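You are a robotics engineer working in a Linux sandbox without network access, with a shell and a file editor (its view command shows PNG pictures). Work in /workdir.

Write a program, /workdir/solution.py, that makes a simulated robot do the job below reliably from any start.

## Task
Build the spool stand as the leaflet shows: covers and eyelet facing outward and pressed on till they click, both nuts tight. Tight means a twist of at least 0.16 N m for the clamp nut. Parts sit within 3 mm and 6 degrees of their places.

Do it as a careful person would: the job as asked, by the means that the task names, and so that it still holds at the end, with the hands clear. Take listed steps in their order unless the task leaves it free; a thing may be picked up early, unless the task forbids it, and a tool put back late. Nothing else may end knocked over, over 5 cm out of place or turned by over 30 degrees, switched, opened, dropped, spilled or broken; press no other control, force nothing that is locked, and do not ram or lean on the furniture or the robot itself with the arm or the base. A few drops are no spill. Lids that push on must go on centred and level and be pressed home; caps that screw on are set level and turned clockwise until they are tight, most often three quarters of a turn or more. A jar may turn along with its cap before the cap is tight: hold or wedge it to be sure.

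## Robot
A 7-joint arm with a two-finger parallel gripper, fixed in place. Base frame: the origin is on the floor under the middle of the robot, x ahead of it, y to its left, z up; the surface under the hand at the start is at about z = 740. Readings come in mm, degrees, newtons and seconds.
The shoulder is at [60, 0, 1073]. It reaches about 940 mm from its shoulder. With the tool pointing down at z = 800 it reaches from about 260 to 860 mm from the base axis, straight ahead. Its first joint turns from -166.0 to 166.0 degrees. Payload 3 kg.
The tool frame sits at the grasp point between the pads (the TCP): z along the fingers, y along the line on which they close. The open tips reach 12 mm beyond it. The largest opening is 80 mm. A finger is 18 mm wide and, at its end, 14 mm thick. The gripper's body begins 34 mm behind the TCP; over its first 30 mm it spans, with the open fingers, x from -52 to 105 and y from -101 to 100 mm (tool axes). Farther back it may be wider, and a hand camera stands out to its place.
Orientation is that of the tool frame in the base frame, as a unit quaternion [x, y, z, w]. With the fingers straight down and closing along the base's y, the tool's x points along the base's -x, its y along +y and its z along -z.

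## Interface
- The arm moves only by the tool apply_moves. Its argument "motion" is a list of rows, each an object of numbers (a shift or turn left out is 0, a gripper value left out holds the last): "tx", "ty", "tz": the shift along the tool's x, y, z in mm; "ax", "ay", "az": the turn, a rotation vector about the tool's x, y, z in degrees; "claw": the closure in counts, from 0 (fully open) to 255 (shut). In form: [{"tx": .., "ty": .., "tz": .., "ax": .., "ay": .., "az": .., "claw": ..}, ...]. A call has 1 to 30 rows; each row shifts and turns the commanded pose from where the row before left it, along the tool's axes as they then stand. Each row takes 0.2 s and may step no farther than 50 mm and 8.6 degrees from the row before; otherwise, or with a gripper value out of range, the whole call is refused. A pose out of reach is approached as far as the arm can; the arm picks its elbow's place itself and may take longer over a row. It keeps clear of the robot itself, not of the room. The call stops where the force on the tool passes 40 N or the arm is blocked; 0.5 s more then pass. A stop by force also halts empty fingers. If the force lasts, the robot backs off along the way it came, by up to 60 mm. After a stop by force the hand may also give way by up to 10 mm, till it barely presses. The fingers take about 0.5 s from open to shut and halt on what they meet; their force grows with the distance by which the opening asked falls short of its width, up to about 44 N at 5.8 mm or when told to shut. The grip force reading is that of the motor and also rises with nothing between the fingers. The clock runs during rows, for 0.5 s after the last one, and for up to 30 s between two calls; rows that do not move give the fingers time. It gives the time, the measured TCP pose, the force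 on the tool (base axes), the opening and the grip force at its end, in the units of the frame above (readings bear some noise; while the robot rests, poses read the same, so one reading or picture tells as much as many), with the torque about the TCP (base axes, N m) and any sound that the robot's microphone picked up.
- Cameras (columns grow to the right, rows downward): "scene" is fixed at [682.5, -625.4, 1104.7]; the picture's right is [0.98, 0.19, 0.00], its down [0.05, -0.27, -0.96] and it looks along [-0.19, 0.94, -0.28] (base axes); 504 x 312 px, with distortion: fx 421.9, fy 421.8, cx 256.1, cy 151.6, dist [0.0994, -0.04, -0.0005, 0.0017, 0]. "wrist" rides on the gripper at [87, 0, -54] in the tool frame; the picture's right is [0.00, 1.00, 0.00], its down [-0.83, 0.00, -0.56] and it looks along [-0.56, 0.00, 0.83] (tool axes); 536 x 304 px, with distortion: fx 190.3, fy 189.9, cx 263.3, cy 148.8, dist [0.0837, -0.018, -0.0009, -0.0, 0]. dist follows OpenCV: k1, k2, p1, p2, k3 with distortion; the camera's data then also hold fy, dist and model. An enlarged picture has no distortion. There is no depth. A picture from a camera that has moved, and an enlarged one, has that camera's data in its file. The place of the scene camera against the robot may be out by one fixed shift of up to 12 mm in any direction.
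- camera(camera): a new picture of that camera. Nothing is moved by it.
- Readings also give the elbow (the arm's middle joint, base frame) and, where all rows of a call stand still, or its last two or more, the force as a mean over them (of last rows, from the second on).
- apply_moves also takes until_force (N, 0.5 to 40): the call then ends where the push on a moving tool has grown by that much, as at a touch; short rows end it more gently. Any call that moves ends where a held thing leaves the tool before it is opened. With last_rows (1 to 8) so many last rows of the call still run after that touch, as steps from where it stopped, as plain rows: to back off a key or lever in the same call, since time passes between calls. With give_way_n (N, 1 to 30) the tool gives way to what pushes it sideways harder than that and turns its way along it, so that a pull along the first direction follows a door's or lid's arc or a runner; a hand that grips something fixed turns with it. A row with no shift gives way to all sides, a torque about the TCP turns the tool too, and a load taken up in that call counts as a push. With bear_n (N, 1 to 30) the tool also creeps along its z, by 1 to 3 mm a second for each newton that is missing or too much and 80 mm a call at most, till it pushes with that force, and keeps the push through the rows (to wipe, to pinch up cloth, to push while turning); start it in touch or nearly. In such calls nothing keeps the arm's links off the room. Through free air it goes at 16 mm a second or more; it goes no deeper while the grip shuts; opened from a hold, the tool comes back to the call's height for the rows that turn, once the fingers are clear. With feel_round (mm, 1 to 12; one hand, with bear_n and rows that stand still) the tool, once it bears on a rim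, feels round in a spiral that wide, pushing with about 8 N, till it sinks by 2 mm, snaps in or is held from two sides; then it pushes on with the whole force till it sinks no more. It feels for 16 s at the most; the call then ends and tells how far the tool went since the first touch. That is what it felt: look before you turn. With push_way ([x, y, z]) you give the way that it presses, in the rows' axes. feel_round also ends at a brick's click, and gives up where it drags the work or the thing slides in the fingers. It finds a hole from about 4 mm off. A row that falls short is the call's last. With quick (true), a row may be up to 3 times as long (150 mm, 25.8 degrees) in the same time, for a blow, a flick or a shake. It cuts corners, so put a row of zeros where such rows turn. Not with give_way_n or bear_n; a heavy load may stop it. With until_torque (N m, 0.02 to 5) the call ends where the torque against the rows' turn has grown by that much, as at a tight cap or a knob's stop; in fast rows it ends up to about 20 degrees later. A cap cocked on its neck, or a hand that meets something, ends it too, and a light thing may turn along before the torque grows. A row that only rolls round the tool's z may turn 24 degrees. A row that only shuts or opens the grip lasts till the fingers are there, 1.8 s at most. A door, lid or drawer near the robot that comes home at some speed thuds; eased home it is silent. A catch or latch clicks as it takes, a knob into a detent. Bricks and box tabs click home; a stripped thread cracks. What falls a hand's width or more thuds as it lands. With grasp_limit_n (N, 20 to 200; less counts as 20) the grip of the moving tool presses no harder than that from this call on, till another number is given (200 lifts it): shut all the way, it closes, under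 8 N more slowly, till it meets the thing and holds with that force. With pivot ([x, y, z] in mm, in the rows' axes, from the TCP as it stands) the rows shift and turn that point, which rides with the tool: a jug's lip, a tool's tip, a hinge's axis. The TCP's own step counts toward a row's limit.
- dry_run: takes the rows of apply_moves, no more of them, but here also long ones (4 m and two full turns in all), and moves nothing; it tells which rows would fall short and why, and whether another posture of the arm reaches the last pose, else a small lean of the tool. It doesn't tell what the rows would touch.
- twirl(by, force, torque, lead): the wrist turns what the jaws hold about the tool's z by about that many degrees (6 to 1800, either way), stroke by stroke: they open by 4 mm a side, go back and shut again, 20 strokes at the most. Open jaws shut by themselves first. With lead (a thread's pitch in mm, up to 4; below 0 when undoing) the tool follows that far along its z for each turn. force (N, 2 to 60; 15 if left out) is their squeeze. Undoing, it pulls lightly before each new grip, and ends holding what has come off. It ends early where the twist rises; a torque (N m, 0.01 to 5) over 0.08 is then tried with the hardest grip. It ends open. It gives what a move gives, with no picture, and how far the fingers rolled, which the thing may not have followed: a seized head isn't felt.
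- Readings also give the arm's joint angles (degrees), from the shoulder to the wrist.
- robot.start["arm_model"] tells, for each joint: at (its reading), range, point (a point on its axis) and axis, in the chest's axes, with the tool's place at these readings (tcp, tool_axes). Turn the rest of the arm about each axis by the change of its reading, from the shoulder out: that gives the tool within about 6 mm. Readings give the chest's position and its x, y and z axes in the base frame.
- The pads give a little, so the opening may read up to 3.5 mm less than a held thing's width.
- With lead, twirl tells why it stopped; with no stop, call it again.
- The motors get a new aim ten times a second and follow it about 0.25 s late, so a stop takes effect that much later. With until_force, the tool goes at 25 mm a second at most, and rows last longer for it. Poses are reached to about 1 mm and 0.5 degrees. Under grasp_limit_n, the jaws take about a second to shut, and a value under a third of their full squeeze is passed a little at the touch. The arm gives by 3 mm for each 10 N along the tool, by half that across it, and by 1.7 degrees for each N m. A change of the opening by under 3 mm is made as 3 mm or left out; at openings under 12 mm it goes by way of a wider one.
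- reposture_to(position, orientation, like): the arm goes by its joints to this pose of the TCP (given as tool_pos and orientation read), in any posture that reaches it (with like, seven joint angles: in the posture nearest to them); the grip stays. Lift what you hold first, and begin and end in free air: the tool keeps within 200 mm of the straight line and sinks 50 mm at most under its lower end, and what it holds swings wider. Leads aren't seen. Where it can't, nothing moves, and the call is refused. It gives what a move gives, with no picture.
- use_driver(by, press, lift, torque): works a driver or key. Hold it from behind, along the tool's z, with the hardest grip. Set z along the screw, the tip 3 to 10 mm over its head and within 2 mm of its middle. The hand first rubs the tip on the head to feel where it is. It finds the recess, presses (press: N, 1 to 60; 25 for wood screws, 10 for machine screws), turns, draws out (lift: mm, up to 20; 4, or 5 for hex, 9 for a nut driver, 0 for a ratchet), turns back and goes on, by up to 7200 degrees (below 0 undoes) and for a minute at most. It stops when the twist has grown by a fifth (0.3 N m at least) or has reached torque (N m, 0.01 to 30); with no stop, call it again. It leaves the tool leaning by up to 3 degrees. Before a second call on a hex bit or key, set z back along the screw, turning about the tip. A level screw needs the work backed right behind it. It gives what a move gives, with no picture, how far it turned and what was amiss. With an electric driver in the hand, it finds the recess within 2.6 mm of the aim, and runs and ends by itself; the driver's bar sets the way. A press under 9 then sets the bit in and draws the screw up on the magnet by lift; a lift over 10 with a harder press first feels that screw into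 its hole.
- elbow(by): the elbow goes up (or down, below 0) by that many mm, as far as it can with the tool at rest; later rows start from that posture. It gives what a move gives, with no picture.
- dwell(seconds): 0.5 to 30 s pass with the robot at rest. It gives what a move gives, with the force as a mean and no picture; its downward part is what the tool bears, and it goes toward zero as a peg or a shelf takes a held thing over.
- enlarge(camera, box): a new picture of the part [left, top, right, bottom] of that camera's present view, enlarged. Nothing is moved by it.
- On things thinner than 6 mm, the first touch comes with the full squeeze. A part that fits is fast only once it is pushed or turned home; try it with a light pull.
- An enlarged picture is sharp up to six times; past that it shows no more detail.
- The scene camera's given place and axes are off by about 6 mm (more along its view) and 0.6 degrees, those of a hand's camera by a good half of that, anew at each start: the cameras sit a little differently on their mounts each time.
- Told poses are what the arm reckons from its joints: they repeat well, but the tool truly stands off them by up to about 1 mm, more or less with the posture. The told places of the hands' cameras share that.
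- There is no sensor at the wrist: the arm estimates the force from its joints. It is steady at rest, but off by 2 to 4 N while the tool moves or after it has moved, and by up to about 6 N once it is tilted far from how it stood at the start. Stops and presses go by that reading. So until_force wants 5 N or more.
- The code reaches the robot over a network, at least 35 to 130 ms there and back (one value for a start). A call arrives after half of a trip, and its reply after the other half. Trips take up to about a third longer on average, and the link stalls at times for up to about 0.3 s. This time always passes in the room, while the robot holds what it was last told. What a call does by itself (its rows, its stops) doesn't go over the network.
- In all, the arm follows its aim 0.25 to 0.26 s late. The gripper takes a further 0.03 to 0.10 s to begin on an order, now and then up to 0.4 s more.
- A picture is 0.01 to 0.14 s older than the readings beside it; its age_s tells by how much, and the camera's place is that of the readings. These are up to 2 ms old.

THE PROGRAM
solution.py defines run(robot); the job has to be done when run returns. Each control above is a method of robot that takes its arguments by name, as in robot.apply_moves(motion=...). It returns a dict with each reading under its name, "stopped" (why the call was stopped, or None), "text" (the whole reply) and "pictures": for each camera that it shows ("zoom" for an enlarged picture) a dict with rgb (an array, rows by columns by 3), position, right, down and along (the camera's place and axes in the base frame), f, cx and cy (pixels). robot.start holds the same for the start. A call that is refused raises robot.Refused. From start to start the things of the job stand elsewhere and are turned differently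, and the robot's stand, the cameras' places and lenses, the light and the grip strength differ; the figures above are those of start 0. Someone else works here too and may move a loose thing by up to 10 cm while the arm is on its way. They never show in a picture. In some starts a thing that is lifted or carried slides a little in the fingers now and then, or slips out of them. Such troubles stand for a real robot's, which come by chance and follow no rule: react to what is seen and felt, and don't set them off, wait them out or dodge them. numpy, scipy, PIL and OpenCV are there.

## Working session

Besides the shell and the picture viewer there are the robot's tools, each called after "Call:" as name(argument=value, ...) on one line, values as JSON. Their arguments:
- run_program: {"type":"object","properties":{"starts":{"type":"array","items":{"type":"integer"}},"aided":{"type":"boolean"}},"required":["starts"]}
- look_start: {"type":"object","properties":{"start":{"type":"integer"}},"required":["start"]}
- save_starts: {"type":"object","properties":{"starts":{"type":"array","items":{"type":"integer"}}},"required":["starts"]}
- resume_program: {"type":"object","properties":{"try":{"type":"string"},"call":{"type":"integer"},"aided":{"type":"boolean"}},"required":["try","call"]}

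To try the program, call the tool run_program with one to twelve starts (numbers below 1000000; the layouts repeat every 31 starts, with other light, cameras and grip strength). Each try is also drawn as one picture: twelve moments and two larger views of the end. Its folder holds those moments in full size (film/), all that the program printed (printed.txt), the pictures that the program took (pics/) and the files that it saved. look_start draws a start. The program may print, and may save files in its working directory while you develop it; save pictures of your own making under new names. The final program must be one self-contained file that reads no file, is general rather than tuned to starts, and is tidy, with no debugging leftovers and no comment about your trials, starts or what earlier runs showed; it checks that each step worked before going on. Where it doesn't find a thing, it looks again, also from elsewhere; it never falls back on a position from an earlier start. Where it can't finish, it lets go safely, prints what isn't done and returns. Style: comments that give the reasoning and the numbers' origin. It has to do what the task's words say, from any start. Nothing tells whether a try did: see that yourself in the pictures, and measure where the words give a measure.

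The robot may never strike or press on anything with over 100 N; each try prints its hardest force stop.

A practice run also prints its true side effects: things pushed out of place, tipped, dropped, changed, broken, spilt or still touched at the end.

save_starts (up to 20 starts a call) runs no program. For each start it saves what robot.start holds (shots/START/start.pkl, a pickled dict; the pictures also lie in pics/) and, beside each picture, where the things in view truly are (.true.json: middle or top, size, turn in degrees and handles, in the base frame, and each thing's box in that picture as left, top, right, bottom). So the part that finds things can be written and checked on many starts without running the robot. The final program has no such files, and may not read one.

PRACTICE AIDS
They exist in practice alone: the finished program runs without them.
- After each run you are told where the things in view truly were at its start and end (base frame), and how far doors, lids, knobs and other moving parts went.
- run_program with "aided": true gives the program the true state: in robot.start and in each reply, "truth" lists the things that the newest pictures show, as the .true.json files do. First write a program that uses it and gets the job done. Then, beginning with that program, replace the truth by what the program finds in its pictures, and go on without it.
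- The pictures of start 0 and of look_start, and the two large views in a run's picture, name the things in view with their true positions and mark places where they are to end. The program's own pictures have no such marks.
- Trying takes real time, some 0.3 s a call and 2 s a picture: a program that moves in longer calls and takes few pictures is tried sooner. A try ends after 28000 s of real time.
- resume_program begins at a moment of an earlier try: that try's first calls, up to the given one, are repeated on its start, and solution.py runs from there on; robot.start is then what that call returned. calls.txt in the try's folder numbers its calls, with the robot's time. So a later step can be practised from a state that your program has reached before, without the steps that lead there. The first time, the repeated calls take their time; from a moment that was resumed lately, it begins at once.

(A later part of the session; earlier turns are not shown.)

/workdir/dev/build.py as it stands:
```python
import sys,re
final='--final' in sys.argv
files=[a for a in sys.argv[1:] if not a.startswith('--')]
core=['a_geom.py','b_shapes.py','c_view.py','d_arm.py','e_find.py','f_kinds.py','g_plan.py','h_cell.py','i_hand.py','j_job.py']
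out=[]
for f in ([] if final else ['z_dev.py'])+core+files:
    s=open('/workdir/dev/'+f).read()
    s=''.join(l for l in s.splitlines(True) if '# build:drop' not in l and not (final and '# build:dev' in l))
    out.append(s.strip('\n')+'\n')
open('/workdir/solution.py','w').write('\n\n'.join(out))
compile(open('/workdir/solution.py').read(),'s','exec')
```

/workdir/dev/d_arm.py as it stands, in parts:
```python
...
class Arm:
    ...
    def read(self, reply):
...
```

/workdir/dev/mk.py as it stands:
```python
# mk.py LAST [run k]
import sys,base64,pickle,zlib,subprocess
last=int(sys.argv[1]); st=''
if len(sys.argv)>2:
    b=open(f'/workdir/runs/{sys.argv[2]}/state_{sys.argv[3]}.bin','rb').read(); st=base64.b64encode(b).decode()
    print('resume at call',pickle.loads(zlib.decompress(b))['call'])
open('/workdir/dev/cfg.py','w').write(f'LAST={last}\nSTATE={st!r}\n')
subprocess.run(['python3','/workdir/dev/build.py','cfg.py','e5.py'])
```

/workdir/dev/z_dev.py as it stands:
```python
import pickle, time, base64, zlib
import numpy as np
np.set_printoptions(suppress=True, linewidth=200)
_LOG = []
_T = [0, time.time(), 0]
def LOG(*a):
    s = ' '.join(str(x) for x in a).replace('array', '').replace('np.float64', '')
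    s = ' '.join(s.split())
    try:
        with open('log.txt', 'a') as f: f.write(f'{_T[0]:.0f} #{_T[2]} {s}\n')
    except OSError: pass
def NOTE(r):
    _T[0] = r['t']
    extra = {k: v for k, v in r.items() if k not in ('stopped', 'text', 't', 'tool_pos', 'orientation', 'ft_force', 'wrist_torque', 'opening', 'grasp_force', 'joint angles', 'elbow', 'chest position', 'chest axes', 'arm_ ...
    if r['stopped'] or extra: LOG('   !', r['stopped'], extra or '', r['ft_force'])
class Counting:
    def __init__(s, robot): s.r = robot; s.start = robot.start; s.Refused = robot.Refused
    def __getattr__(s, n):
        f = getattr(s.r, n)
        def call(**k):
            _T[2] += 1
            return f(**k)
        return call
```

```bash
cd /workdir/dev; cat t_lib.py t_plan.py; ls ../runs ../start0/pics; nproc; free -g
```

```text
import pickle,json,sys,time,glob
from PIL import Image
from h_cell import *
from rect import H,V,save,g
KN={k.name:k for k in KINDS}
def pic(run,n):
    f=glob.glob(f'/workdir/runs/{run}/pics/{n:03d}_*.png')[0]
    d=json.load(open(f[:-3]+'json')); d['rgb']=np.array(Image.open(f).convert('RGB')); return d
def overlay(v,L,sc=1,gam=.7,screens=()):
    im=cv2.resize(g(v.rgb,gam),None,fx=sc,fy=sc,interpolation=cv2.INTER_CUBIC)
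    for S,T in L:
        for p in v.visible_edges(S,T,screens)[1]: cv2.circle(im,tuple(np.round((p+.5)*sc-.5).astype(int)),1,(255,0,0) if S is not EYELET else (0,255,255),-1)
    return im
from j_job import *
import pickle,time,sys
for r in sys.argv[1:]:
    S=pickle.load(open(f'../runs/{r}/state.pkl','rb')); reach=Reach(S['start'])
    parts=[Part(KIND[n],levelled(KIND[n],T,14) if n!='rail' else T) for n,T in S['parts']]
    for p in parts: p.pose[2,3]={'bearing':752,'cover':756,'bar':754,'rail':p.pose[2,3]}.get(p.kind.name,748)
    B=S['base']; seats=dict(rail=pose(axes(y=Z,z=X),(21.4,0,8)),bar=pose(p=34.5*Z),nut=pose(p=(68,0,42.5)),guide=pose(axes(y=Z,z=-Y),(0,-77,8)))
    seats['bearing']=seats['rail']@pose(p=(42,34,5)); seats['cover']=seats['rail']@pose(p=(0,12.4,13)); seats['eyelet']=seats['guide']@pose(p=(0,45,3))
    for p in parts:
        h=Heights(S['fixed'].astype(np.float32)); h.add(BASE,B)
        for o in parts:
            if o is not p: h.add(o.shape,o.pose)
        t=time.time(); P=Planner(reach,h,Heights(S['rests'].astype(np.float32)*757),S['boards'])
        try:
            c,T,g,on=P.plan(p.kind,p.pose,np.array(p.kind.twins(B@seats[p.kind.name])))
            print(p.kind.name,round(c,1),g.width,g.tool[:3,3].round(1),g.tool[:3,2].round(2),'cam',(T@g.tool)[2,0].round(2),None if on is None else (on[:3,3].round(),on[2,:3].round()),round(time.time()-t,1))
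        except Setback as e: print(e,time.time()-t)
../runs:
002_start1
003_start0
004_start0
005_start0
006_start10
007_start10
008_start0
009_start0
009_start1
009_start13
009_start16
009_start17
009_start19
009_start2
009_start3
009_start4
009_start5
010_start0
010_start19

../start0/pics:
000_scene.json
000_scene.png
000_wrist.json
000_wrist.png
2
               total        used        free      shared  buff/cache   available
Mem:               3           0           3           0           0           3
Swap:              0           0           0
```

View /workdir/start0/pics/000_scene.png

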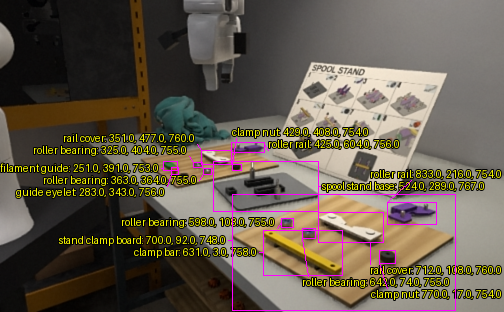

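```bash
cd /workdir/dev; python3 mk.py 2; wc -l ../solution.py
```

```text
1721 ../solution.py
```

Call:
run_program(starts=[0,19])

```text
start 0: the program ran to its end; ended at 326 s after 211 calls; force stops 0; side effects: none; picture: runs/011_start0/film.png
truly, at the start (base frame, mm): spool stand base middle [524.0, 289.0, 767.0], turned -55.0 degrees; roller rail middle [425.0, 604.0, 756.0], turned 61.0 degrees; roller bearing middle [363.0, 364.0, 755.0], turned -46.0 degrees; roller bearing middle [325.0, 404.0, 755.0], turned -46.0 degrees; roller rail middle [833.0, 216.0, 754.0], turned -130.0 degrees; roller bearing middle [598.0, 108.0, 755.0], turned -38.0 degrees; roller bearing middle [642.0, 74.0, 755.0], turned -38.0 degrees; clamp bar middle [631.0, 3.0, 758.0], turned -38.0 degrees; filament guide middle [251.0, 391.0, 753.0], turned 44.0 degrees; rail cover middle [351.0, 477.0, 760.0], turned -46.0 degrees; clamp nut middle [429.0, 408.0, 754.0], turned -157.0 degrees; rail cover middle [712.0, 108.0, 760.0], turned -38.0 degrees; clamp nut middle [770.0, 17.0, 754.0], turned 28.0 degrees; guide eyelet middle [283.0, 343.0, 756.0], turned 71.0 degrees; stand clamp board middle [700.0, 92.0, 748.0], turned -38.0 degrees
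truly, at the end (base frame, mm): spool stand base middle [524.0, 289.0, 767.0], turned -55.0 degrees; roller rail middle [506.0, 314.0, 772.0], turned -145.0 degrees; roller bearing middle [363.0, 364.0, 755.0], turned -46.0 degrees; roller bearing middle [325.0, 404.0, 755.0], turned -46.0 degrees; roller rail middle [541.0, 264.0, 772.0], turned 35.0 degrees; roller bearing middle [598.0, 108.0, 755.0], turned -38.0 degrees; roller bearing middle [642.0, 74.0, 755.0], turned -38.0 degrees; clamp bar middle [631.0, 3.0, 758.0], turned -38.0 degrees; filament guide middle [251.0, 391.0, 753.0], turned 44.0 degrees; rail cover middle [351.0, 477.0, 760.0], turned -46.0 degrees; clamp nut middle [429.0, 408.0, 754.0], turned -157.0 degrees; rail cover middle [712.0, 108.0, 760.0], turned -38.0 degrees; clamp nut middle [770.0, 17.0, 754.0], turned 28.0 degrees; guide eyelet middle [283.0, 343.0, 756.0], turned 71.0 degrees; stand rail board middle [337.0, 463.0, 748.0], turned -46.0 degrees; spool stand leaflet middle [720.0, 512.0, 873.0], turned -41.0 degrees

start 19: the program ran to its end; ended at 239 s after 165 calls; force stops 0; side effects: none; picture: runs/011_start19/film.png
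truly, at the start (base frame, mm): spool stand base middle [637.0, 464.0, 767.0], turned 45.0 degrees; roller rail middle [445.0, 697.0, 757.0], turned 82.0 degrees; roller bearing middle [419.0, 505.0, 755.0], turned -35.0 degrees; roller bearing middle [374.0, 537.0, 755.0], turned -35.0 degrees; roller rail middle [878.0, 286.0, 757.0], turned 85.0 degrees; roller bearing middle [687.0, 263.0, 755.0], turned -51.0 degrees; roller bearing middle [722.0, 220.0, 755.0], turned -51.0 degrees; clamp bar middle [696.0, 154.0, 758.0], turned -51.0 degrees; filament guide middle [304.0, 511.0, 753.0], turned 55.0 degrees; rail cover middle [386.0, 615.0, 760.0], turned -35.0 degrees; clamp nut middle [321.0, 575.0, 754.0], turned -35.0 degrees; rail cover middle [798.0, 238.0, 760.0], turned -51.0 degrees; clamp nut middle [812.0, 104.0, 754.0], turned 124.0 degrees; guide eyelet middle [343.0, 464.0, 756.0], turned 30.0 degrees; stand rail board middle [375.0, 598.0, 748.0], turned -35.0 degrees
truly, at the end (base frame, mm): spool stand base middle [637.0, 464.0, 767.0], turned 45.0 degrees; roller rail middle [615.0, 441.0, 772.0], turned -45.0 degrees; roller bearing middle [419.0, 505.0, 755.0], turned -35.0 degrees; roller bearing middle [374.0, 537.0, 755.0], turned -35.0 degrees; roller rail middle [659.0, 485.0, 772.0], turned 135.0 degrees; roller bearing middle [687.0, 263.0, 755.0], turned -51.0 degrees; roller bearing middle [722.0, 220.0, 755.0], turned -51.0 degrees; clamp bar middle [696.0, 154.0, 758.0], turned -51.0 degrees; filament guide middle [305.0, 511.0, 753.0], turned 55.0 degrees; rail cover middle [386.0, 615.0, 760.0], turned -35.0 degrees; clamp nut middle [321.0, 575.0, 754.0], turned -35.0 degrees; rail cover middle [798.0, 238.0, 760.0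], turned -51.0 degrees; clamp nut middle [812.0, 104.0, 754.0], turned 124.0 degrees; guide eyelet middle [343.0, 464.0, 756.0], turned 30.0 degrees; spool stand leaflet middle [814.0, 642.0, 873.0], turned -51.0 degrees; stand clamp board middle [783.0, 225.0, 748.0], turned -51.0 degrees
```

```bash
cd /workdir/runs; cat 011_start0/log.txt; echo; cat 011_start19/log.txt
```

```text
8 #6 board [337. 466. 740.] 0.98
8 #6 board [701. 95. 740.] 0.88
8 #6 base 13.716302336392003 [523. 291. 740.] 0.6
8 #6 leaflet [659. 443. 740.] 0.79
31 #16 mount [-1.46 -0.17 -0.25] [ 0.09 -0.08 -0.01] base [524.5 289.7 740. ] -55.0 [(0.77), (0.7), (0.75), (0.74), (0.72)]
31 #16 leaflet [659. 441. 740.] 0.81
39 #23 seed rail [423. 600.] 0.84 (([426. , 606.7, 754.5]), ([-0.1 , 0.05, 0.99]))
39 #24 seed bearing [325. 404.] 0.83 (([325.2, 404.6, 753.8]), ([ 0., -0., 1.]))
39 #25 seed bearing [364. 364.] 0.89 (([363.5, 364.7, 754.2]), ([-0., 0., 1.]))
39 #26 seed cover [352. 479.] 0.69 (([352. , 478.9, 759.1]), ([-0., 0., 1.]))
39 #27 seed cover [443. 368.] 0.24 (([430.4, 345.7, 743.6]), ([0., 0., 1.]))
39 #28 seed cover [605. 369.] 0.05 (([611.1, 375.8, 745.4]), ([0., 0., 1.]))
39 #29 seed nut [431. 408.] 0.93 (([429.7, 408.8, 753.9]), ([-0., -0., 1.]))
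39 #30 seed nut [316. 327.] 0.52 (([314.4, 326.6, 757.8]), ([-0., -0., 1.]))
39 #31 seed guide [251. 392.] 1.01 (([251.3, 391.6, 751.5]), ([-0., 0., 1.]))
39 #32 seed eyelet [284. 344.] 1.02 (([283.5, 343.9, 755.5]), ([-0., -0., 1.]))
59 #39 seed rail [829. 213.] 0.67 (([834.3, 217. , 754.3]), ([0.09, 0.03, 1. ]))
59 #40 seed bearing [599. 109.] 0.84 (([599.3, 108.5, 755. ]), ([0., 0., 1.]))
59 #41 seed bearing [643. 75.] 0.82 (([642.9, 74.8, 754.3]), ([-0., -0., 1.]))
59 #42 seed cover [619. 214.] 0.19 (([601.3, 215.7, 743.2]), ([-0., -0., 1.]))
59 #43 seed cover [714. 110.] 0.71 (([713.6, 108.9, 760.3]), ([-0., 0., 1.]))
59 #44 seed bar [633. 3.] 0.89 (([632.4, 3.8, 756.8]), ([-0., -0., 1.]))
59 #45 seed nut [773. 17.] 0.78 (([771.3, 18.4, 755.4]), ([0., 0., 1.]))
72 #46 STEP 0 rail [1] 82
72 #46 plan rail 19.0 w 23.7 tcp [21.5 12. 21. ] z [-0.26 0. -0.97] cam -0.17 to (([726., 216., 748.]), ([-0., -0., 1.]))
85 #49 locate rail 0.78 [-1.2 -1. 0.2] [833.1 215.9 754.5] [0.09 0.01 1. ]
92 #55 grip -0.9 43.6 [-0.63 -0.09 0.13] [ 0.1 -0.1 0.4] [ 0. -0.9 -1.1] [ 5. 62.9 14. 69. -10.4 40.8 -31.6]
98 #59 inspect 0.69 0.79 [(([-0.34, 0.46, 0.06]), ([ 0. , -0. , 0.1])), (([-0.57, 0.72, 0.25]), ([-0.1, -0. , -0.2]))]
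103 #62 ! stopped in row 9: the force on the tool changed by as much as was asked; the commanded pose now lies on the row's line, as far along as the tool got {'stopped in row 9': "the force on the tool changed by as much as was asked; the commanded pose now lies on the row's line, as far along as the tool got"} [-0.4, 1.4, -0.3]
103 #62 feel True [-0. 0.22 -4.38] [-0.2 0.9 -0.6]
103 #62 put [ 0.03 -0.22 0.41] [-0.1 -0.1 0.1] [ 36.3 47.1 -17. 101.2 -2.6 26. 65.3]
107 #65 plan rail 15.0 w 60 tcp [ 0. 14.5 20. ] z [ 0. -0.59 -0.81] cam -0.59 to (([200., 453., 748.]), ([-0., 1., 0.]))
116 #68 locate rail 0.82 [ 0.4 -0.8 0.3] [712. 195.9 756.8] [-0. 0. 1.]
123 #74 grip -1.5 43.8 [ 0.1 -0.18 -0.51] [ 0.3 -0.3 -0. ] [ 0. -1.1 -2.5] [-22.7 58.1 36.4 108.6 -23. -1.3 -36.9]
135 #79 inspect 0.95 0.94 [(([ 0.44, 0.08, -0.04]), ([-0.1, -0. , 0.1])), (([ 0.58, 0.08, -0.11]), ([-0.1, 0. , 0. ]))]
140 #82 ! stopped in row 5: the force on the tool changed by as much as was asked; the commanded pose now lies on the row's line, as far along as the tool got {'stopped in row 5': "the force on the tool changed by as much as was asked; the commanded pose now lies on the row's line, as far along as the tool got"} [-1.2, 1.3, -0.9]
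140 #82 feel True [ 0.59 0.08 -4.61] [-0.1 -0.4 1.1]
140 #82 put [-0.55 0.13 0.58] [ 0.3 -0. 0.4] [ 49.9 46.1 42. 123.2 -81.9 84.7 -15.1]
143 #85 plan rail 3.3 w 13.3 tcp [ 0. 27.5 6.6] z [ 0. -1. 0.] cam 0.0 to None
149 #88 locate rail 0.81 [0.7 0.8 0.8] [191.5 456.2 772.6] [-0. 1. 0.]
155 #94 grip -0.4 44.4 [0.68 0.31 0.32] [-0.2 0.1 -0.2] [-0.5 0.9 -0.5] [ 5.9 50.2 60. 133.8 -74. 44.2 -132.6]
165 #99 inspect 0.74 0.77 [(([-0.14, 0.13, 0.05]), ([ 0.3, 0.3, -0.1])), (([-0.59, 0.2 , -0.06]), ([ 0.3, -0.2, -0.1]))]
165 #100 base 0.76 [-0.33 0.24 0.14] [-0.01 -0.03 -0.06] 740.14
171 #105 inspect 0.83 0.86 [(([-0.24, 0.09, 0.1 ]), ([-0.1, -0.3, -0.2])), (([-0.58, 0.12, 0.29]), ([-0.1, -0.4, -0.2]))]
171 #106 base 0.77 [-0.15 -0.08 0.12] [-0.02 -0.04 -0.09] 740.26
176 #112 before [ -0.1 -0.06 -13.38] [ 0.48 -0.3 -0.45] [ -5.9 34.5 32. 124.7 -36.4 29.7 19.8]
181 #113 ! stopped in row 23: the force on the tool changed by as much as was asked; the commanded pose now lies on the row's line, as far along as the tool got {'stopped in row 23': "the force on the tool changed by as much as was asked; the commanded pose now lies on the row's line, as far along as the tool got"} [-0.3, 0.3, 0.2]
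181 #113 feel True [ 0.06 0.71 -3.88] [-0.6 0.5 2. ]
181 #114 inspect 0.76 0.78 [(([-0.2 , -0.05, 0.12]), ([-0.1, 0.1, 0. ])), (([-0.51, -0.04, 0.31]), ([-0.2, -0. , 0.1]))]
181 #115 base 0.78 [0.24 0.2 0.17] [-0.03 -0.05 -0.02] 740.43
181 #115 left 0.59 [ 0.19 0.81 -0.59]
186 #119 STEP 1 rail [-1] 193
186 #119 plan rail 16.2 w 60 tcp [ 0. 11. 19.5] z [ 0. -0.45 -0.89] cam 0.4 to (([205., 488., 748.]), ([-0., -0., 1.]))
196 #122 locate rail 0.88 [-1.2 -2.2 1.5] [424.8 604.5 755.9] [-0.11 0.06 0.99]
203 #128 grip -1.2 44.2 [ 0.3 -0.03 -0.31] [ 0.1 0. -0.1] [-0.8 1.6 3.1] [ 37.8 64.7 37.4 73.7 -62.5 71.5 -60. ]
212 #132 inspect 0.78 0.83 [(([-0.17, 0.43, 0.28]), ([ 0. , -0.3, -0.3])), (([-0.51, 0.54, 0.5 ]), ([ 0.1, -0.5, -0.2]))]
217 #135 ! stopped in row 9: the force on the tool changed by as much as was asked; the commanded pose now lies on the row's line, as far along as the tool got {'stopped in row 9': "the force on the tool changed by as much as was asked; the commanded pose now lies on the row's line, as far along as the tool got"} [1.0, 0.4, -0.9]
217 #135 feel True [-0.03 -0.69 -4.1 ] [0.5 0.6 1. ]
217 #135 put [-0. 0.8 0.15] [ 0.2 0.1 -0.1] [ 17.3 41.5 44.6 135.5 -1.2 14.5 87. ]
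221 #138 plan rail 12.6 w 60 tcp [ 0. 15.5 19. ] z [ 0. -0.81 -0.59] cam 0.81 to (([701., 11., 748.]), ([ 0., 1., -0.]))
228 #141 locate rail 0.86 [ 0.3 -0.3 0.5] [225.9 475.8 757. ] [-0. 0.04 1. ]
234 #147 grip -1.2 43.7 [ 0.4 -0.2 0.12] [ 0.2 -0.3 -0.1] [ 1.6 0.5 -2.5] [ -3.3 61.6 55.9 132.1 4. 22.8 68.2]
241 #151 inspect 0.76 0.86 [(([0.05, 0.33, 0.31]), ([-0.2, 0.9, 0. ])), (([0.21, 0.43, 0.28]), ([-0.3, 2.3, -0. ]))]
241 #151 spot no longer suits
241 #151 plan rail 18.9 w 60 tcp [ 0.4 15.1 18.9] z [ 0. -0.78 -0.62] cam -0.59 to (([205., 488., 748.]), ([-0., -0., 1.]))
249 #153 inspect 0.88 0.94 [(([-0.01, 0.1 , -0.12]), ([ 0. , -1.4, 0. ])), (([-0.19, 0.11, -0.1 ]), ([-0., -3., -0.]))]
254 #156 ! stopped in row 6: the force on the tool changed by as much as was asked; the commanded pose now lies on the row's line, as far along as the tool got {'stopped in row 6': "the force on the tool changed by as much as was asked; the commanded pose now lies on the row's line, as far along as the tool got"} [0.4, -1.6, 0.3]
254 #156 feel True [-0.09 0.11 -4.35] [-0.4 -1. 1.9]
254 #156 put [ 0.14 -0.02 0.36] [ 0. -0. -0.3] [ -4.4 62.9 56.3 132.1 3.4 23.3 68.1]
258 #159 plan rail 12.6 w 60 tcp [ 0. 15.5 19. ] z [ 0. -0.81 -0.59] cam 0.81 to (([701., 11., 748.]), ([ 0., 1., -0.]))
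264 #162 locate rail 0.88 [ 0.3 -0.2 0.2] [226. 475.1 756.7] [-0. 0.03 1. ]
271 #168 grip -1.2 44.2 [ 0.55 -0.02 0.58] [-0.2 -0. 0.2] [ 1.5 1. -0.7] [ -3.8 62.1 56.1 132.4 4.4 22.4 67.5]
278 #172 inspect 0.39 0.89 [(([0.08, 0.07, 0.37]), ([-0.3, 0.3, 0.1])), (([0.41, 0.25, 0.99]), ([ 0.1, 1.2, -0. ]))]
284 #175 ! stopped in row 7: the force on the tool changed by as much as was asked; the commanded pose now lies on the row's line, as far along as the tool got {'stopped in row 7': "the force on the tool changed by as much as was asked; the commanded pose now lies on the row's line, as far along as the tool got"} [0.3, -1.7, -1.6]
284 #175 feel True [ 0.43 0.01 -4.17] [ 0.2 -0.3 0.7]
284 #175 put [-0.4 -0.02 0.19] [-0. -0.1 -0. ] [-61.6 68.6 51.3 114.1 -51.2 12. -38.9]
287 #178 plan rail 0.9 w 13.3 tcp [ 0. 27.5 6.6] z [ 0. -1. 0.] cam 0.0 to None
293 #181 locate rail 0.79 [-0. 0.4 0.4] [695.1 4.8 772.1] [0. 1. 0.]
299 #187 grip -0.7 43.5 [0.6 0.11 0.17] [-0.2 -0.3 0.3] [0.3 0.8 1. ] [ -48.6 63.1 56.1 100.9 -64.5 55.2 -105.8]
305 #191 inspect 0.66 0.48 [(([-0.25, 0.45, -0.13]), ([ 0.3, -0.2, -0. ])), (([-0.13, 0.42, 3.84]), ([0.4, 5.8, 0.1]))]
305 #192 base 0.75 [-0.19 -0.53 0.03] [-0.01 0.01 0.13] 740.46
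310 #197 inspect 0.63 0.77 [(([-0.03, 0.05, 0.22]), ([0.1, 0. , 0.1])), (([-0.16, -0.05, 0.37]), ([0.4, 0.1, 0.1]))]
310 #198 base 0.68 [-0.25 -0.2 -0.04] [-0.05 0.01 0.13] 740.42
316 #204 before [ -0.28 -0.23 -13.53] [-0.14 -0.06 -0.28] [-17. 43.9 49.1 123. -55.3 39. 36.1]
321 #205 ! stopped in row 23: the force on the tool changed by as much as was asked; the commanded pose now lies on the row's line, as far along as the tool got {'stopped in row 23': "the force on the tool changed by as much as was asked; the commanded pose now lies on the row's line, as far along as the tool got"} [-0.5, 0.1, 0.3]
321 #205 feel True [-0.11 -0.74 -3.12] [-0.4 -0.2 1.3]
321 #206 inspect 0.86 0.86 [(([ 0.16, -0.17, -0.12]), ([ 0., -0., -0.])), (([ 0.5 , -0.22, -0.37]), ([0.2, 0.1, 0. ]))]
321 #207 base 0.72 [ 0.08 -0.25 0.07] [-0.05 -0.06 -0.14] 740.49
321 #207 left 0.21 [ 0.02 -0.69 -0.21]

9 #6 board [375. 601. 740.] 0.83
9 #6 board [785. 228. 740.] 0.92
9 #6 base 22.34002152217939 [637. 466. 740.] 0.58
9 #6 leaflet [745. 587. 740.] 0.73
31 #16 mount [-1.49 -2.2 0.43] [-0.02 -0.07 -0.05] base [637.3 464.4 740. ] 45.5 [(0.62), (0.64), (0.61), (0.64), (0.68)]
31 #16 leaflet [742. 584. 740.] 0.88
40 #23 seed rail [445. 697.] 0.62 (([444.8, 699. , 756.4]), ([0., 0., 1.]))
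40 #24 seed bearing [374. 537.] 0.97 (([374.5, 538. , 753.8]), ([0., 0., 1.]))
40 #25 seed bearing [420. 505.] 0.99 (([419.7, 506.1, 753.8]), ([0., 0., 1.]))
40 #26 seed cover [387. 616.] 0.72 (([386.3, 615.9, 759.7]), ([0.01, 0.12, 0.99]))
40 #27 seed nut [379. 458.] 0.43 (([378.8, 458.2, 753.3]), ([0., 0., 1.]))
40 #28 seed nut [320. 576.] 0.94 (([320.6, 575.8, 752.2]), ([-0., -0., 1.]))
40 #29 seed guide [304. 511.] 0.96 (([304.2, 511. , 750.8]), ([ 0., -0., 1.]))
40 #30 seed eyelet [344. 464.] 0.98 (([343.1, 464.3, 755.8]), ([-0., 0., 1.]))
56 #37 seed rail [879. 285.] 0.62 (([880. , 287.8, 756.4]), ([0., 0., 1.]))
56 #38 seed bearing [688. 264.] 0.85 (([687.7, 264.1, 754.2]), ([-0., -0., 1.]))
56 #39 seed bearing [723. 221.] 0.99 (([723.4, 221.6, 753. ]), ([-0., -0., 1.]))
56 #40 seed cover [802. 240.] 0.78 (([798.4, 238.6, 762.1]), ([-0., 0., 1.]))
56 #41 seed cover [680. 338.] 0.29 (([662.8, 317.6, 751.1]), ([0. , 0.26, 0.97]))
56 #42 seed cover [873. 353.] 0.05 (([879.5, 341. , 748.1]), ([0., 0., 1.]))
56 #43 seed bar [698. 153.] 0.77 (([692.4, 159.9, 755.1]), ([0., 0., 1.]))
56 #44 seed nut [816. 103.] 0.88 (([815. , 104.4, 752.2]), ([-0., -0., 1.]))
71 #45 STEP 0 rail [1] 77
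71 #45 plan rail 18.5 w 60 tcp [ 0. 12.5 18.5] z [ 0. -0.71 -0.71] cam 0.71 to (([774., 312., 748.]), ([ 0., -0., 1.]))
85 #48 locate rail 0.84 [-1.9 -0.2 1.7] [878.1 287.6 758.1] [-0.01 0.03 1. ]
92 #54 grip -0.9 35.7 [-0.44 0.16 0.11] [-0.1 0.2 -0.1] [-1.6 -1. 3. ] [ 18.2 82.2 2. 41.2 -51.3 23.5 -115.2]
97 #58 inspect 0.81 0.9 [(([ 0.22, -0.28, -0.13]), ([ 0.4, -0.3, -0.2])), (([ 0.81, -0.42, -0.49]), ([ 0.8, -0.3, -0. ]))]
102 #61 ! stopped in row 7: the force on the tool changed by as much as was asked; the commanded pose now lies on the row's line, as far along as the tool got {'stopped in row 7': "the force on the tool changed by as much as was asked; the commanded pose now lies on the row's line, as far along as the tool got"} [-0.1, 0.5, 6.2]
102 #61 feel True [-0.7 0.24 -5.38] [ 0. -0.5 -0.3]
102 #61 put [ 0.66 -0.18 1.33] [0.1 0.2 0.1] [ 37.2 68.2 -7.9 61. -46.7 57.2 -66.3]
106 #64 plan rail 10.3 w 60 tcp [ 0. 15.5 19.5] z [ 0. -0.84 -0.54] cam 0.84 to (([455., 557., 748.]), ([ 0., 1., -0.]))
112 #67 locate rail 0.77 [-0.8 0.9 1.2] [758.6 330.9 757.7] [-0. 0. 1.]
119 #73 grip -1.1 35.8 [-0.18 0.57 0.22] [-0.1 -0.2 0.2] [-0.3 0.4 2.7] [ 42.5 71.6 -13.1 58.6 -52.3 62. -60.1]
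127 #77 inspect 0.78 0.83 [(([ 0.16, -0.21, 0.15]), ([-0. , -0.2, -0. ])), (([-0.77, -0.31, 0.99]), ([ 0. , -6.8, 0. ]))]
131 #80 ! stopped in row 6: the force on the tool changed by as much as was asked; the commanded pose now lies on the row's line, as far along as the tool got {'stopped in row 6': "the force on the tool changed by as much as was asked; the commanded pose now lies on the row's line, as far along as the tool got"} [-0.1, -1.3, 1.1]
131 #80 feel True [-0.51 0.14 -4.83] [-0.2 1.2 1.3]
131 #80 put [ 0.61 -0.11 0.85] [ 0.1 -0.1 -0.2] [ 10.5 57.4 39.7 109.9 -16. 6.7 -53.4]
135 #83 plan rail 0.9 w 13.3 tcp [ 0. 27.5 6.6] z [ 0. -1. 0.] cam 0.0 to None
140 #86 locate rail 0.64 [0.2 0.8 0.8] [457.3 549.8 772.5] [0. 1. 0.]
146 #92 grip -0.5 35.8 [-0.29 -0.14 0.19] [-0.4 0.2 -0.1] [-0.5 -0.6 2. ] [ 21.6 56.3 38.8 91.8 -44.8 48.6 -110.8]
156 #97 inspect 0.49 0.55 [(([-0.26, 0.03, -0.29]), ([0.1, 0.2, 0. ])), (([ 1.18, 0.04, -5.24]), ([0.2, 5.7, 0.2]))]
156 #98 base 0.65 [-0.31 -0.4 0.35] [ 0. -0.02 -0.01] 740.35
162 #103 inspect 0.52 0.51 [(([-0.09, 0.22, -0.07]), ([ 0.2, -0.4, 0.1])), (([ 0.06, 0.34, -0.19]), ([ 0.6, -0.4, 0.1]))]
162 #104 base 0.66 [-0.2 0.46 0.31] [-0.01 -0. 0.06] 740.65
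166 #109 before [ 0.09 0.27 -13.7 ] [0.15 0.03 0.16] [39.6 61.9 -1. 63.2 1.7 54.5 82.3]
170 #110 ! stopped in row 15: the force on the tool changed by as much as was asked; the commanded pose now lies on the row's line, as far along as the tool got {'stopped in row 15': "the force on the tool changed by as much as was asked; the commanded pose now lies on the row's line, as far along as the tool got"} [0.4, 1.7, -0.6]
170 #110 feel True [-0.24 -0.23 -7.6 ] [2.1 3.4 0.6]
170 #111 inspect 0.51 0.66 [(([ 0.14, 0.12, -0.03]), ([ 0. , -0. , 0.1])), (([ 0.76, 0.18, -0.36]), ([0.4, 0.1, 0.1]))]
170 #112 base 0.64 [-0.18 0.08 -0.08] [-0.01 -0.01 0. ] 740.57
170 #112 left 5.08 [ 0.09 -0.81 -5.08]
175 #116 STEP 1 rail [-1] 175
175 #116 plan rail 12.0 w 60 tcp [ 0. 14.5 20. ] z [ 0. -0.59 -0.81] cam -0.59 to (([268., 593., 748.]), ([-0., 1., 0.]))
183 #119 locate rail 0.73 [-0.4 -0.7 0.2] [444.4 698.3 756.5] [-0. 0. 1.]
189 #125 grip -1.4 36.4 [-0.55 0.38 -0.78] [-0.1 0. -0.2] [-3.4 0.5 3.2] [ 75.3 70.8 -16.3 57.1 -26.9 48.6 96.1]
198 #129 inspect 0.69 0.76 [(([ 0.13, -0.12, -0.64]), ([-0.2, -0.2, 0.1])), (([ 0.48, -0.23, -0.99]), ([-0.2, -0.2, 0. ]))]
202 #132 ! stopped in row 5: the force on the tool changed by as much as was asked; the commanded pose now lies on the row's line, as far along as the tool got {'stopped in row 5': "the force on the tool changed by as much as was asked; the commanded pose now lies on the row's line, as far along as the tool got"} [-2.4, -0.4, 4.1]
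202 #132 feel True [ 0.03 0.13 -5.2 ] [ 0. -0.5 0.7]
202 #132 put [ 0.02 -0.14 1.26] [ 0. -0.2 -0. ] [ 84.3 52.3 1.1 91.3 -57.5 70.3 -37.2]
206 #135 plan rail 0.1 w 13.3 tcp [ 0. 27.5 6.6] z [ 0. -1. 0.] cam -0.0 to None
211 #138 locate rail 0.68 [ 0.1 -0.8 0.9] [260.2 594.6 772.7] [0. 1. 0.]
218 #144 grip -0.5 36.2 [0.31 0.2 0. ] [-0.1 0.3 -0.2] [-1.4 0. 2.8] [ 60.1 40.4 11.2 107.7 -12.9 33.6 9.3]
223 #148 inspect 0.63 0.68 [(([ 0.29, -0.14, 0.15]), ([ 0. , -0.6, 0. ])), (([ 0.73, -0.23, -0.04]), ([ 0.2, -0.5, 0. ]))]
223 #149 base 0.58 [ 0.99 -0.22 0.06] [-0.01 -0.04 -0.04] 740.63
228 #154 inspect 0.66 0.65 [(([ 0.01, -0.09, -0.21]), ([0.1, 0. , 0. ])), (([ 0.31, -0.1 , -0.66]), ([ 0.3, -2.7, 0.1]))]
228 #155 base 0.66 [0.2 0.2 0.02] [ 0.01 -0.05 -0.02] 740.65
231 #158 before [ 0.09 0.06 -13.56] [ 0.27 0.09 -0.04] [ 23.7 52.4 18.6 84.3 -21.3 46.7 -85.2]
234 #159 ! stopped in row 10: the force on the tool changed by as much as was asked; the commanded pose now lies on the row's line, as far along as the tool got {'stopped in row 10': "the force on the tool changed by as much as was asked; the commanded pose now lies on the row's line, as far along as the tool got"} [-1.0, -0.8, 1.3]
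234 #159 feel True [ 0.23 -0.07 -13.46] [ 1.2 -1.2 0.3]
234 #160 inspect 0.58 0.66 [(([ 0.27, 0.19, -0.08]), ([-0. , 0.1, 0.1])), (([0.8 , 0.33, 0.18]), ([-0.1, 1. , 0. ]))]
234 #161 base 0.7 [ 0.07 -0.2 0.08] [ 0.02 -0.04 -0.06] 740.72
234 #161 left 10.49 [ 0.22 -0. -10.49]
```

View /workdir/runs/011_start0/film.png

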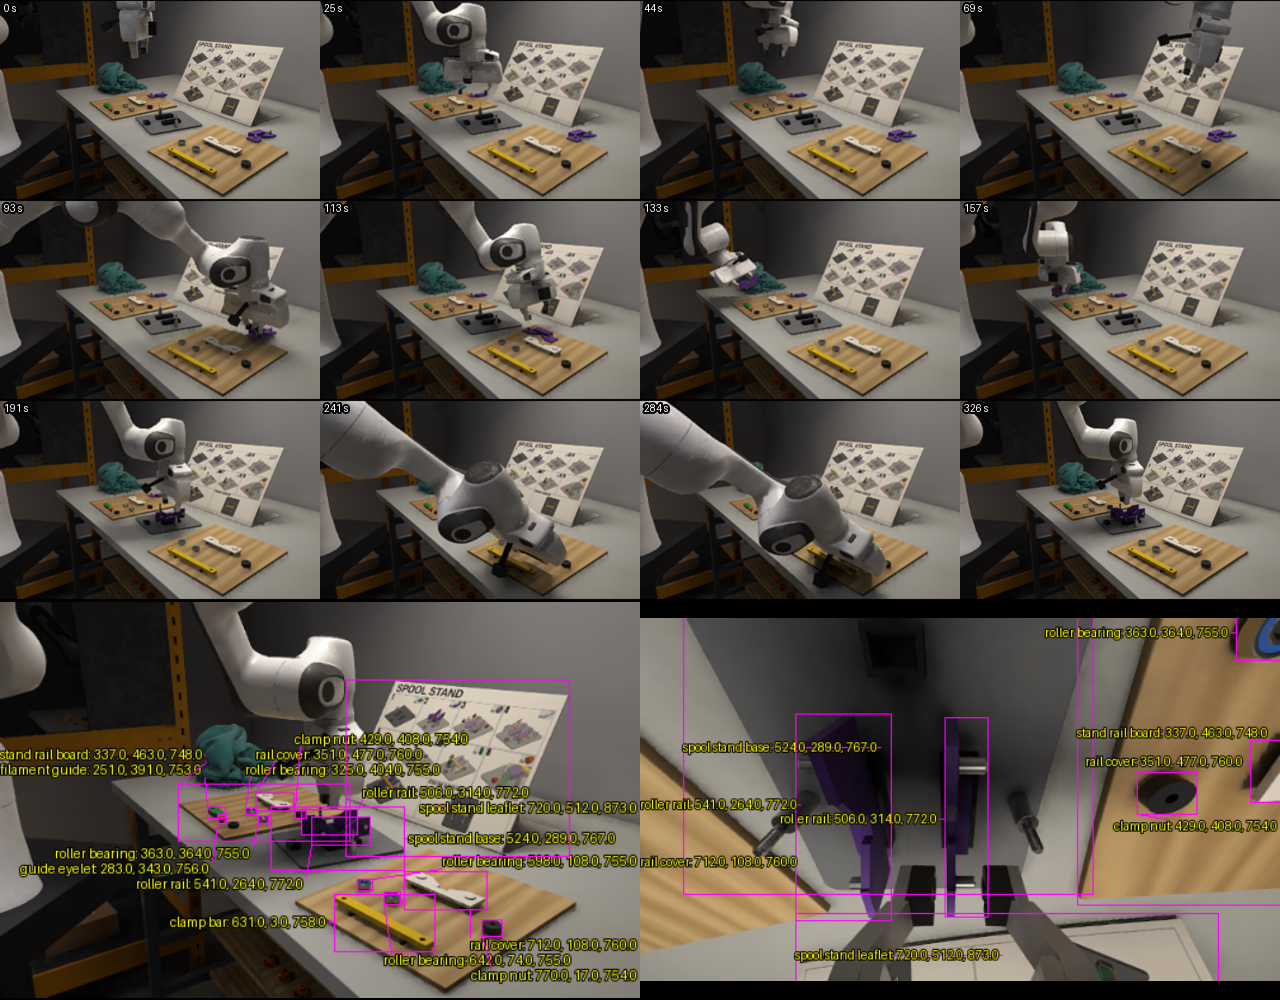

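```bash
cd /workdir/dev; python3 - <<'E'
s=open('z_dev.py').read()
s=s.replace("""    if r['stopped'] or extra: LOG('   !', r['stopped'], extra or '', r['ft_force'])""",
"""    extra = {k: v for k, v in extra.items() if not k.startswith('stopped')}
    st = r['stopped']
    if st and 'by as much as was asked' in st: st = None
    if st or extra: LOG('   !', st, extra or '', r['ft_force'])""")
s=s.replace("""    s = ' '.join(s.split())""","""    s = ' '.join(s.split()).replace('([', '[').replace('])', ']').replace('[ ', '[').replace(' ]', ']').replace(' ,', ',').replace('-0.,', '0,').replace('-0. ', '0 ').replace('-0.]', '0]').replace('.,', ',').replace('. ', ' ').replace('.]', ']').replace(',', '')""")
open('z_dev.py','w').write(s)
E
python3 mk.py 8 011_start0 2
```

```text
resume at call 211
```

Call:
resume_program(try="011_start0", call=211)

```text
start 0: the program ran to its end; ended at 929 s after 412 calls; force stops 0; side effects: none; picture: runs/012_start0/film.png
truly, at the start (base frame, mm): spool stand base middle [524.0, 289.0, 767.0], turned -55.0 degrees; roller rail middle [425.0, 604.0, 756.0], turned 61.0 degrees; roller bearing middle [363.0, 364.0, 755.0], turned -46.0 degrees; roller bearing middle [325.0, 404.0, 755.0], turned -46.0 degrees; roller rail middle [833.0, 216.0, 754.0], turned -130.0 degrees; roller bearing middle [598.0, 108.0, 755.0], turned -38.0 degrees; roller bearing middle [642.0, 74.0, 755.0], turned -38.0 degrees; clamp bar middle [631.0, 3.0, 758.0], turned -38.0 degrees; filament guide middle [251.0, 391.0, 753.0], turned 44.0 degrees; rail cover middle [351.0, 477.0, 760.0], turned -46.0 degrees; clamp nut middle [429.0, 408.0, 754.0], turned -157.0 degrees; rail cover middle [712.0, 108.0, 760.0],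 turned -38.0 degrees; clamp nut middle [770.0, 17.0, 754.0], turned 28.0 degrees; guide eyelet middle [283.0, 343.0, 756.0], turned 71.0 degrees; stand clamp board middle [700.0, 92.0, 748.0], turned -38.0 degrees
truly, at the end (base frame, mm): spool stand base middle [525.0, 287.0, 767.0], turned -54.0 degrees; roller rail middle [506.0, 312.0, 772.0], turned -144.0 degrees; roller bearing middle [514.0, 230.0, 781.0], turned 3.0 degrees; roller bearing middle [449.0, 304.0, 751.0], turned 49.0 degrees; roller rail middle [543.0, 262.0, 772.0], turned 36.0 degrees; roller bearing middle [590.0, 273.0, 751.0], turned 106.0 degrees; roller bearing middle [535.0, 345.0, 781.0], turned -6.0 degrees; clamp bar middle [631.0, 4.0, 758.0], turned -38.0 degrees; filament guide middle [251.0, 391.0, 753.0], turned 44.0 degrees; rail cover middle [351.0, 477.0, 760.0], turned -46.0 degrees; clamp nut middle [429.0, 408.0, 754.0], turned -157.0 degrees; rail cover middle [696.0, 4.0, 766.0], turned -38.0 degrees; clamp nut middle [770.0, 18.0, 754.0], turned 28.0 degrees; guide eyelet middle [283.0, 343.0, 756.0], turned 71.0 degrees; stand rail board middle [337.0, 463.0, 748.0], turned -46.0 degrees; teal t-shirt middle [176.0, 709.0, 784.0], its own corners (two of the hem, then the upper outer ends) [[248.0, 648.0, 743.0], [155.0, 703.0, 742.0], [324.0, 743.0, 752.0], [183.0, 618.0, 741.0]], the middle of its top edge [121.0, 810.0, 745.0], 12% lying open
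```

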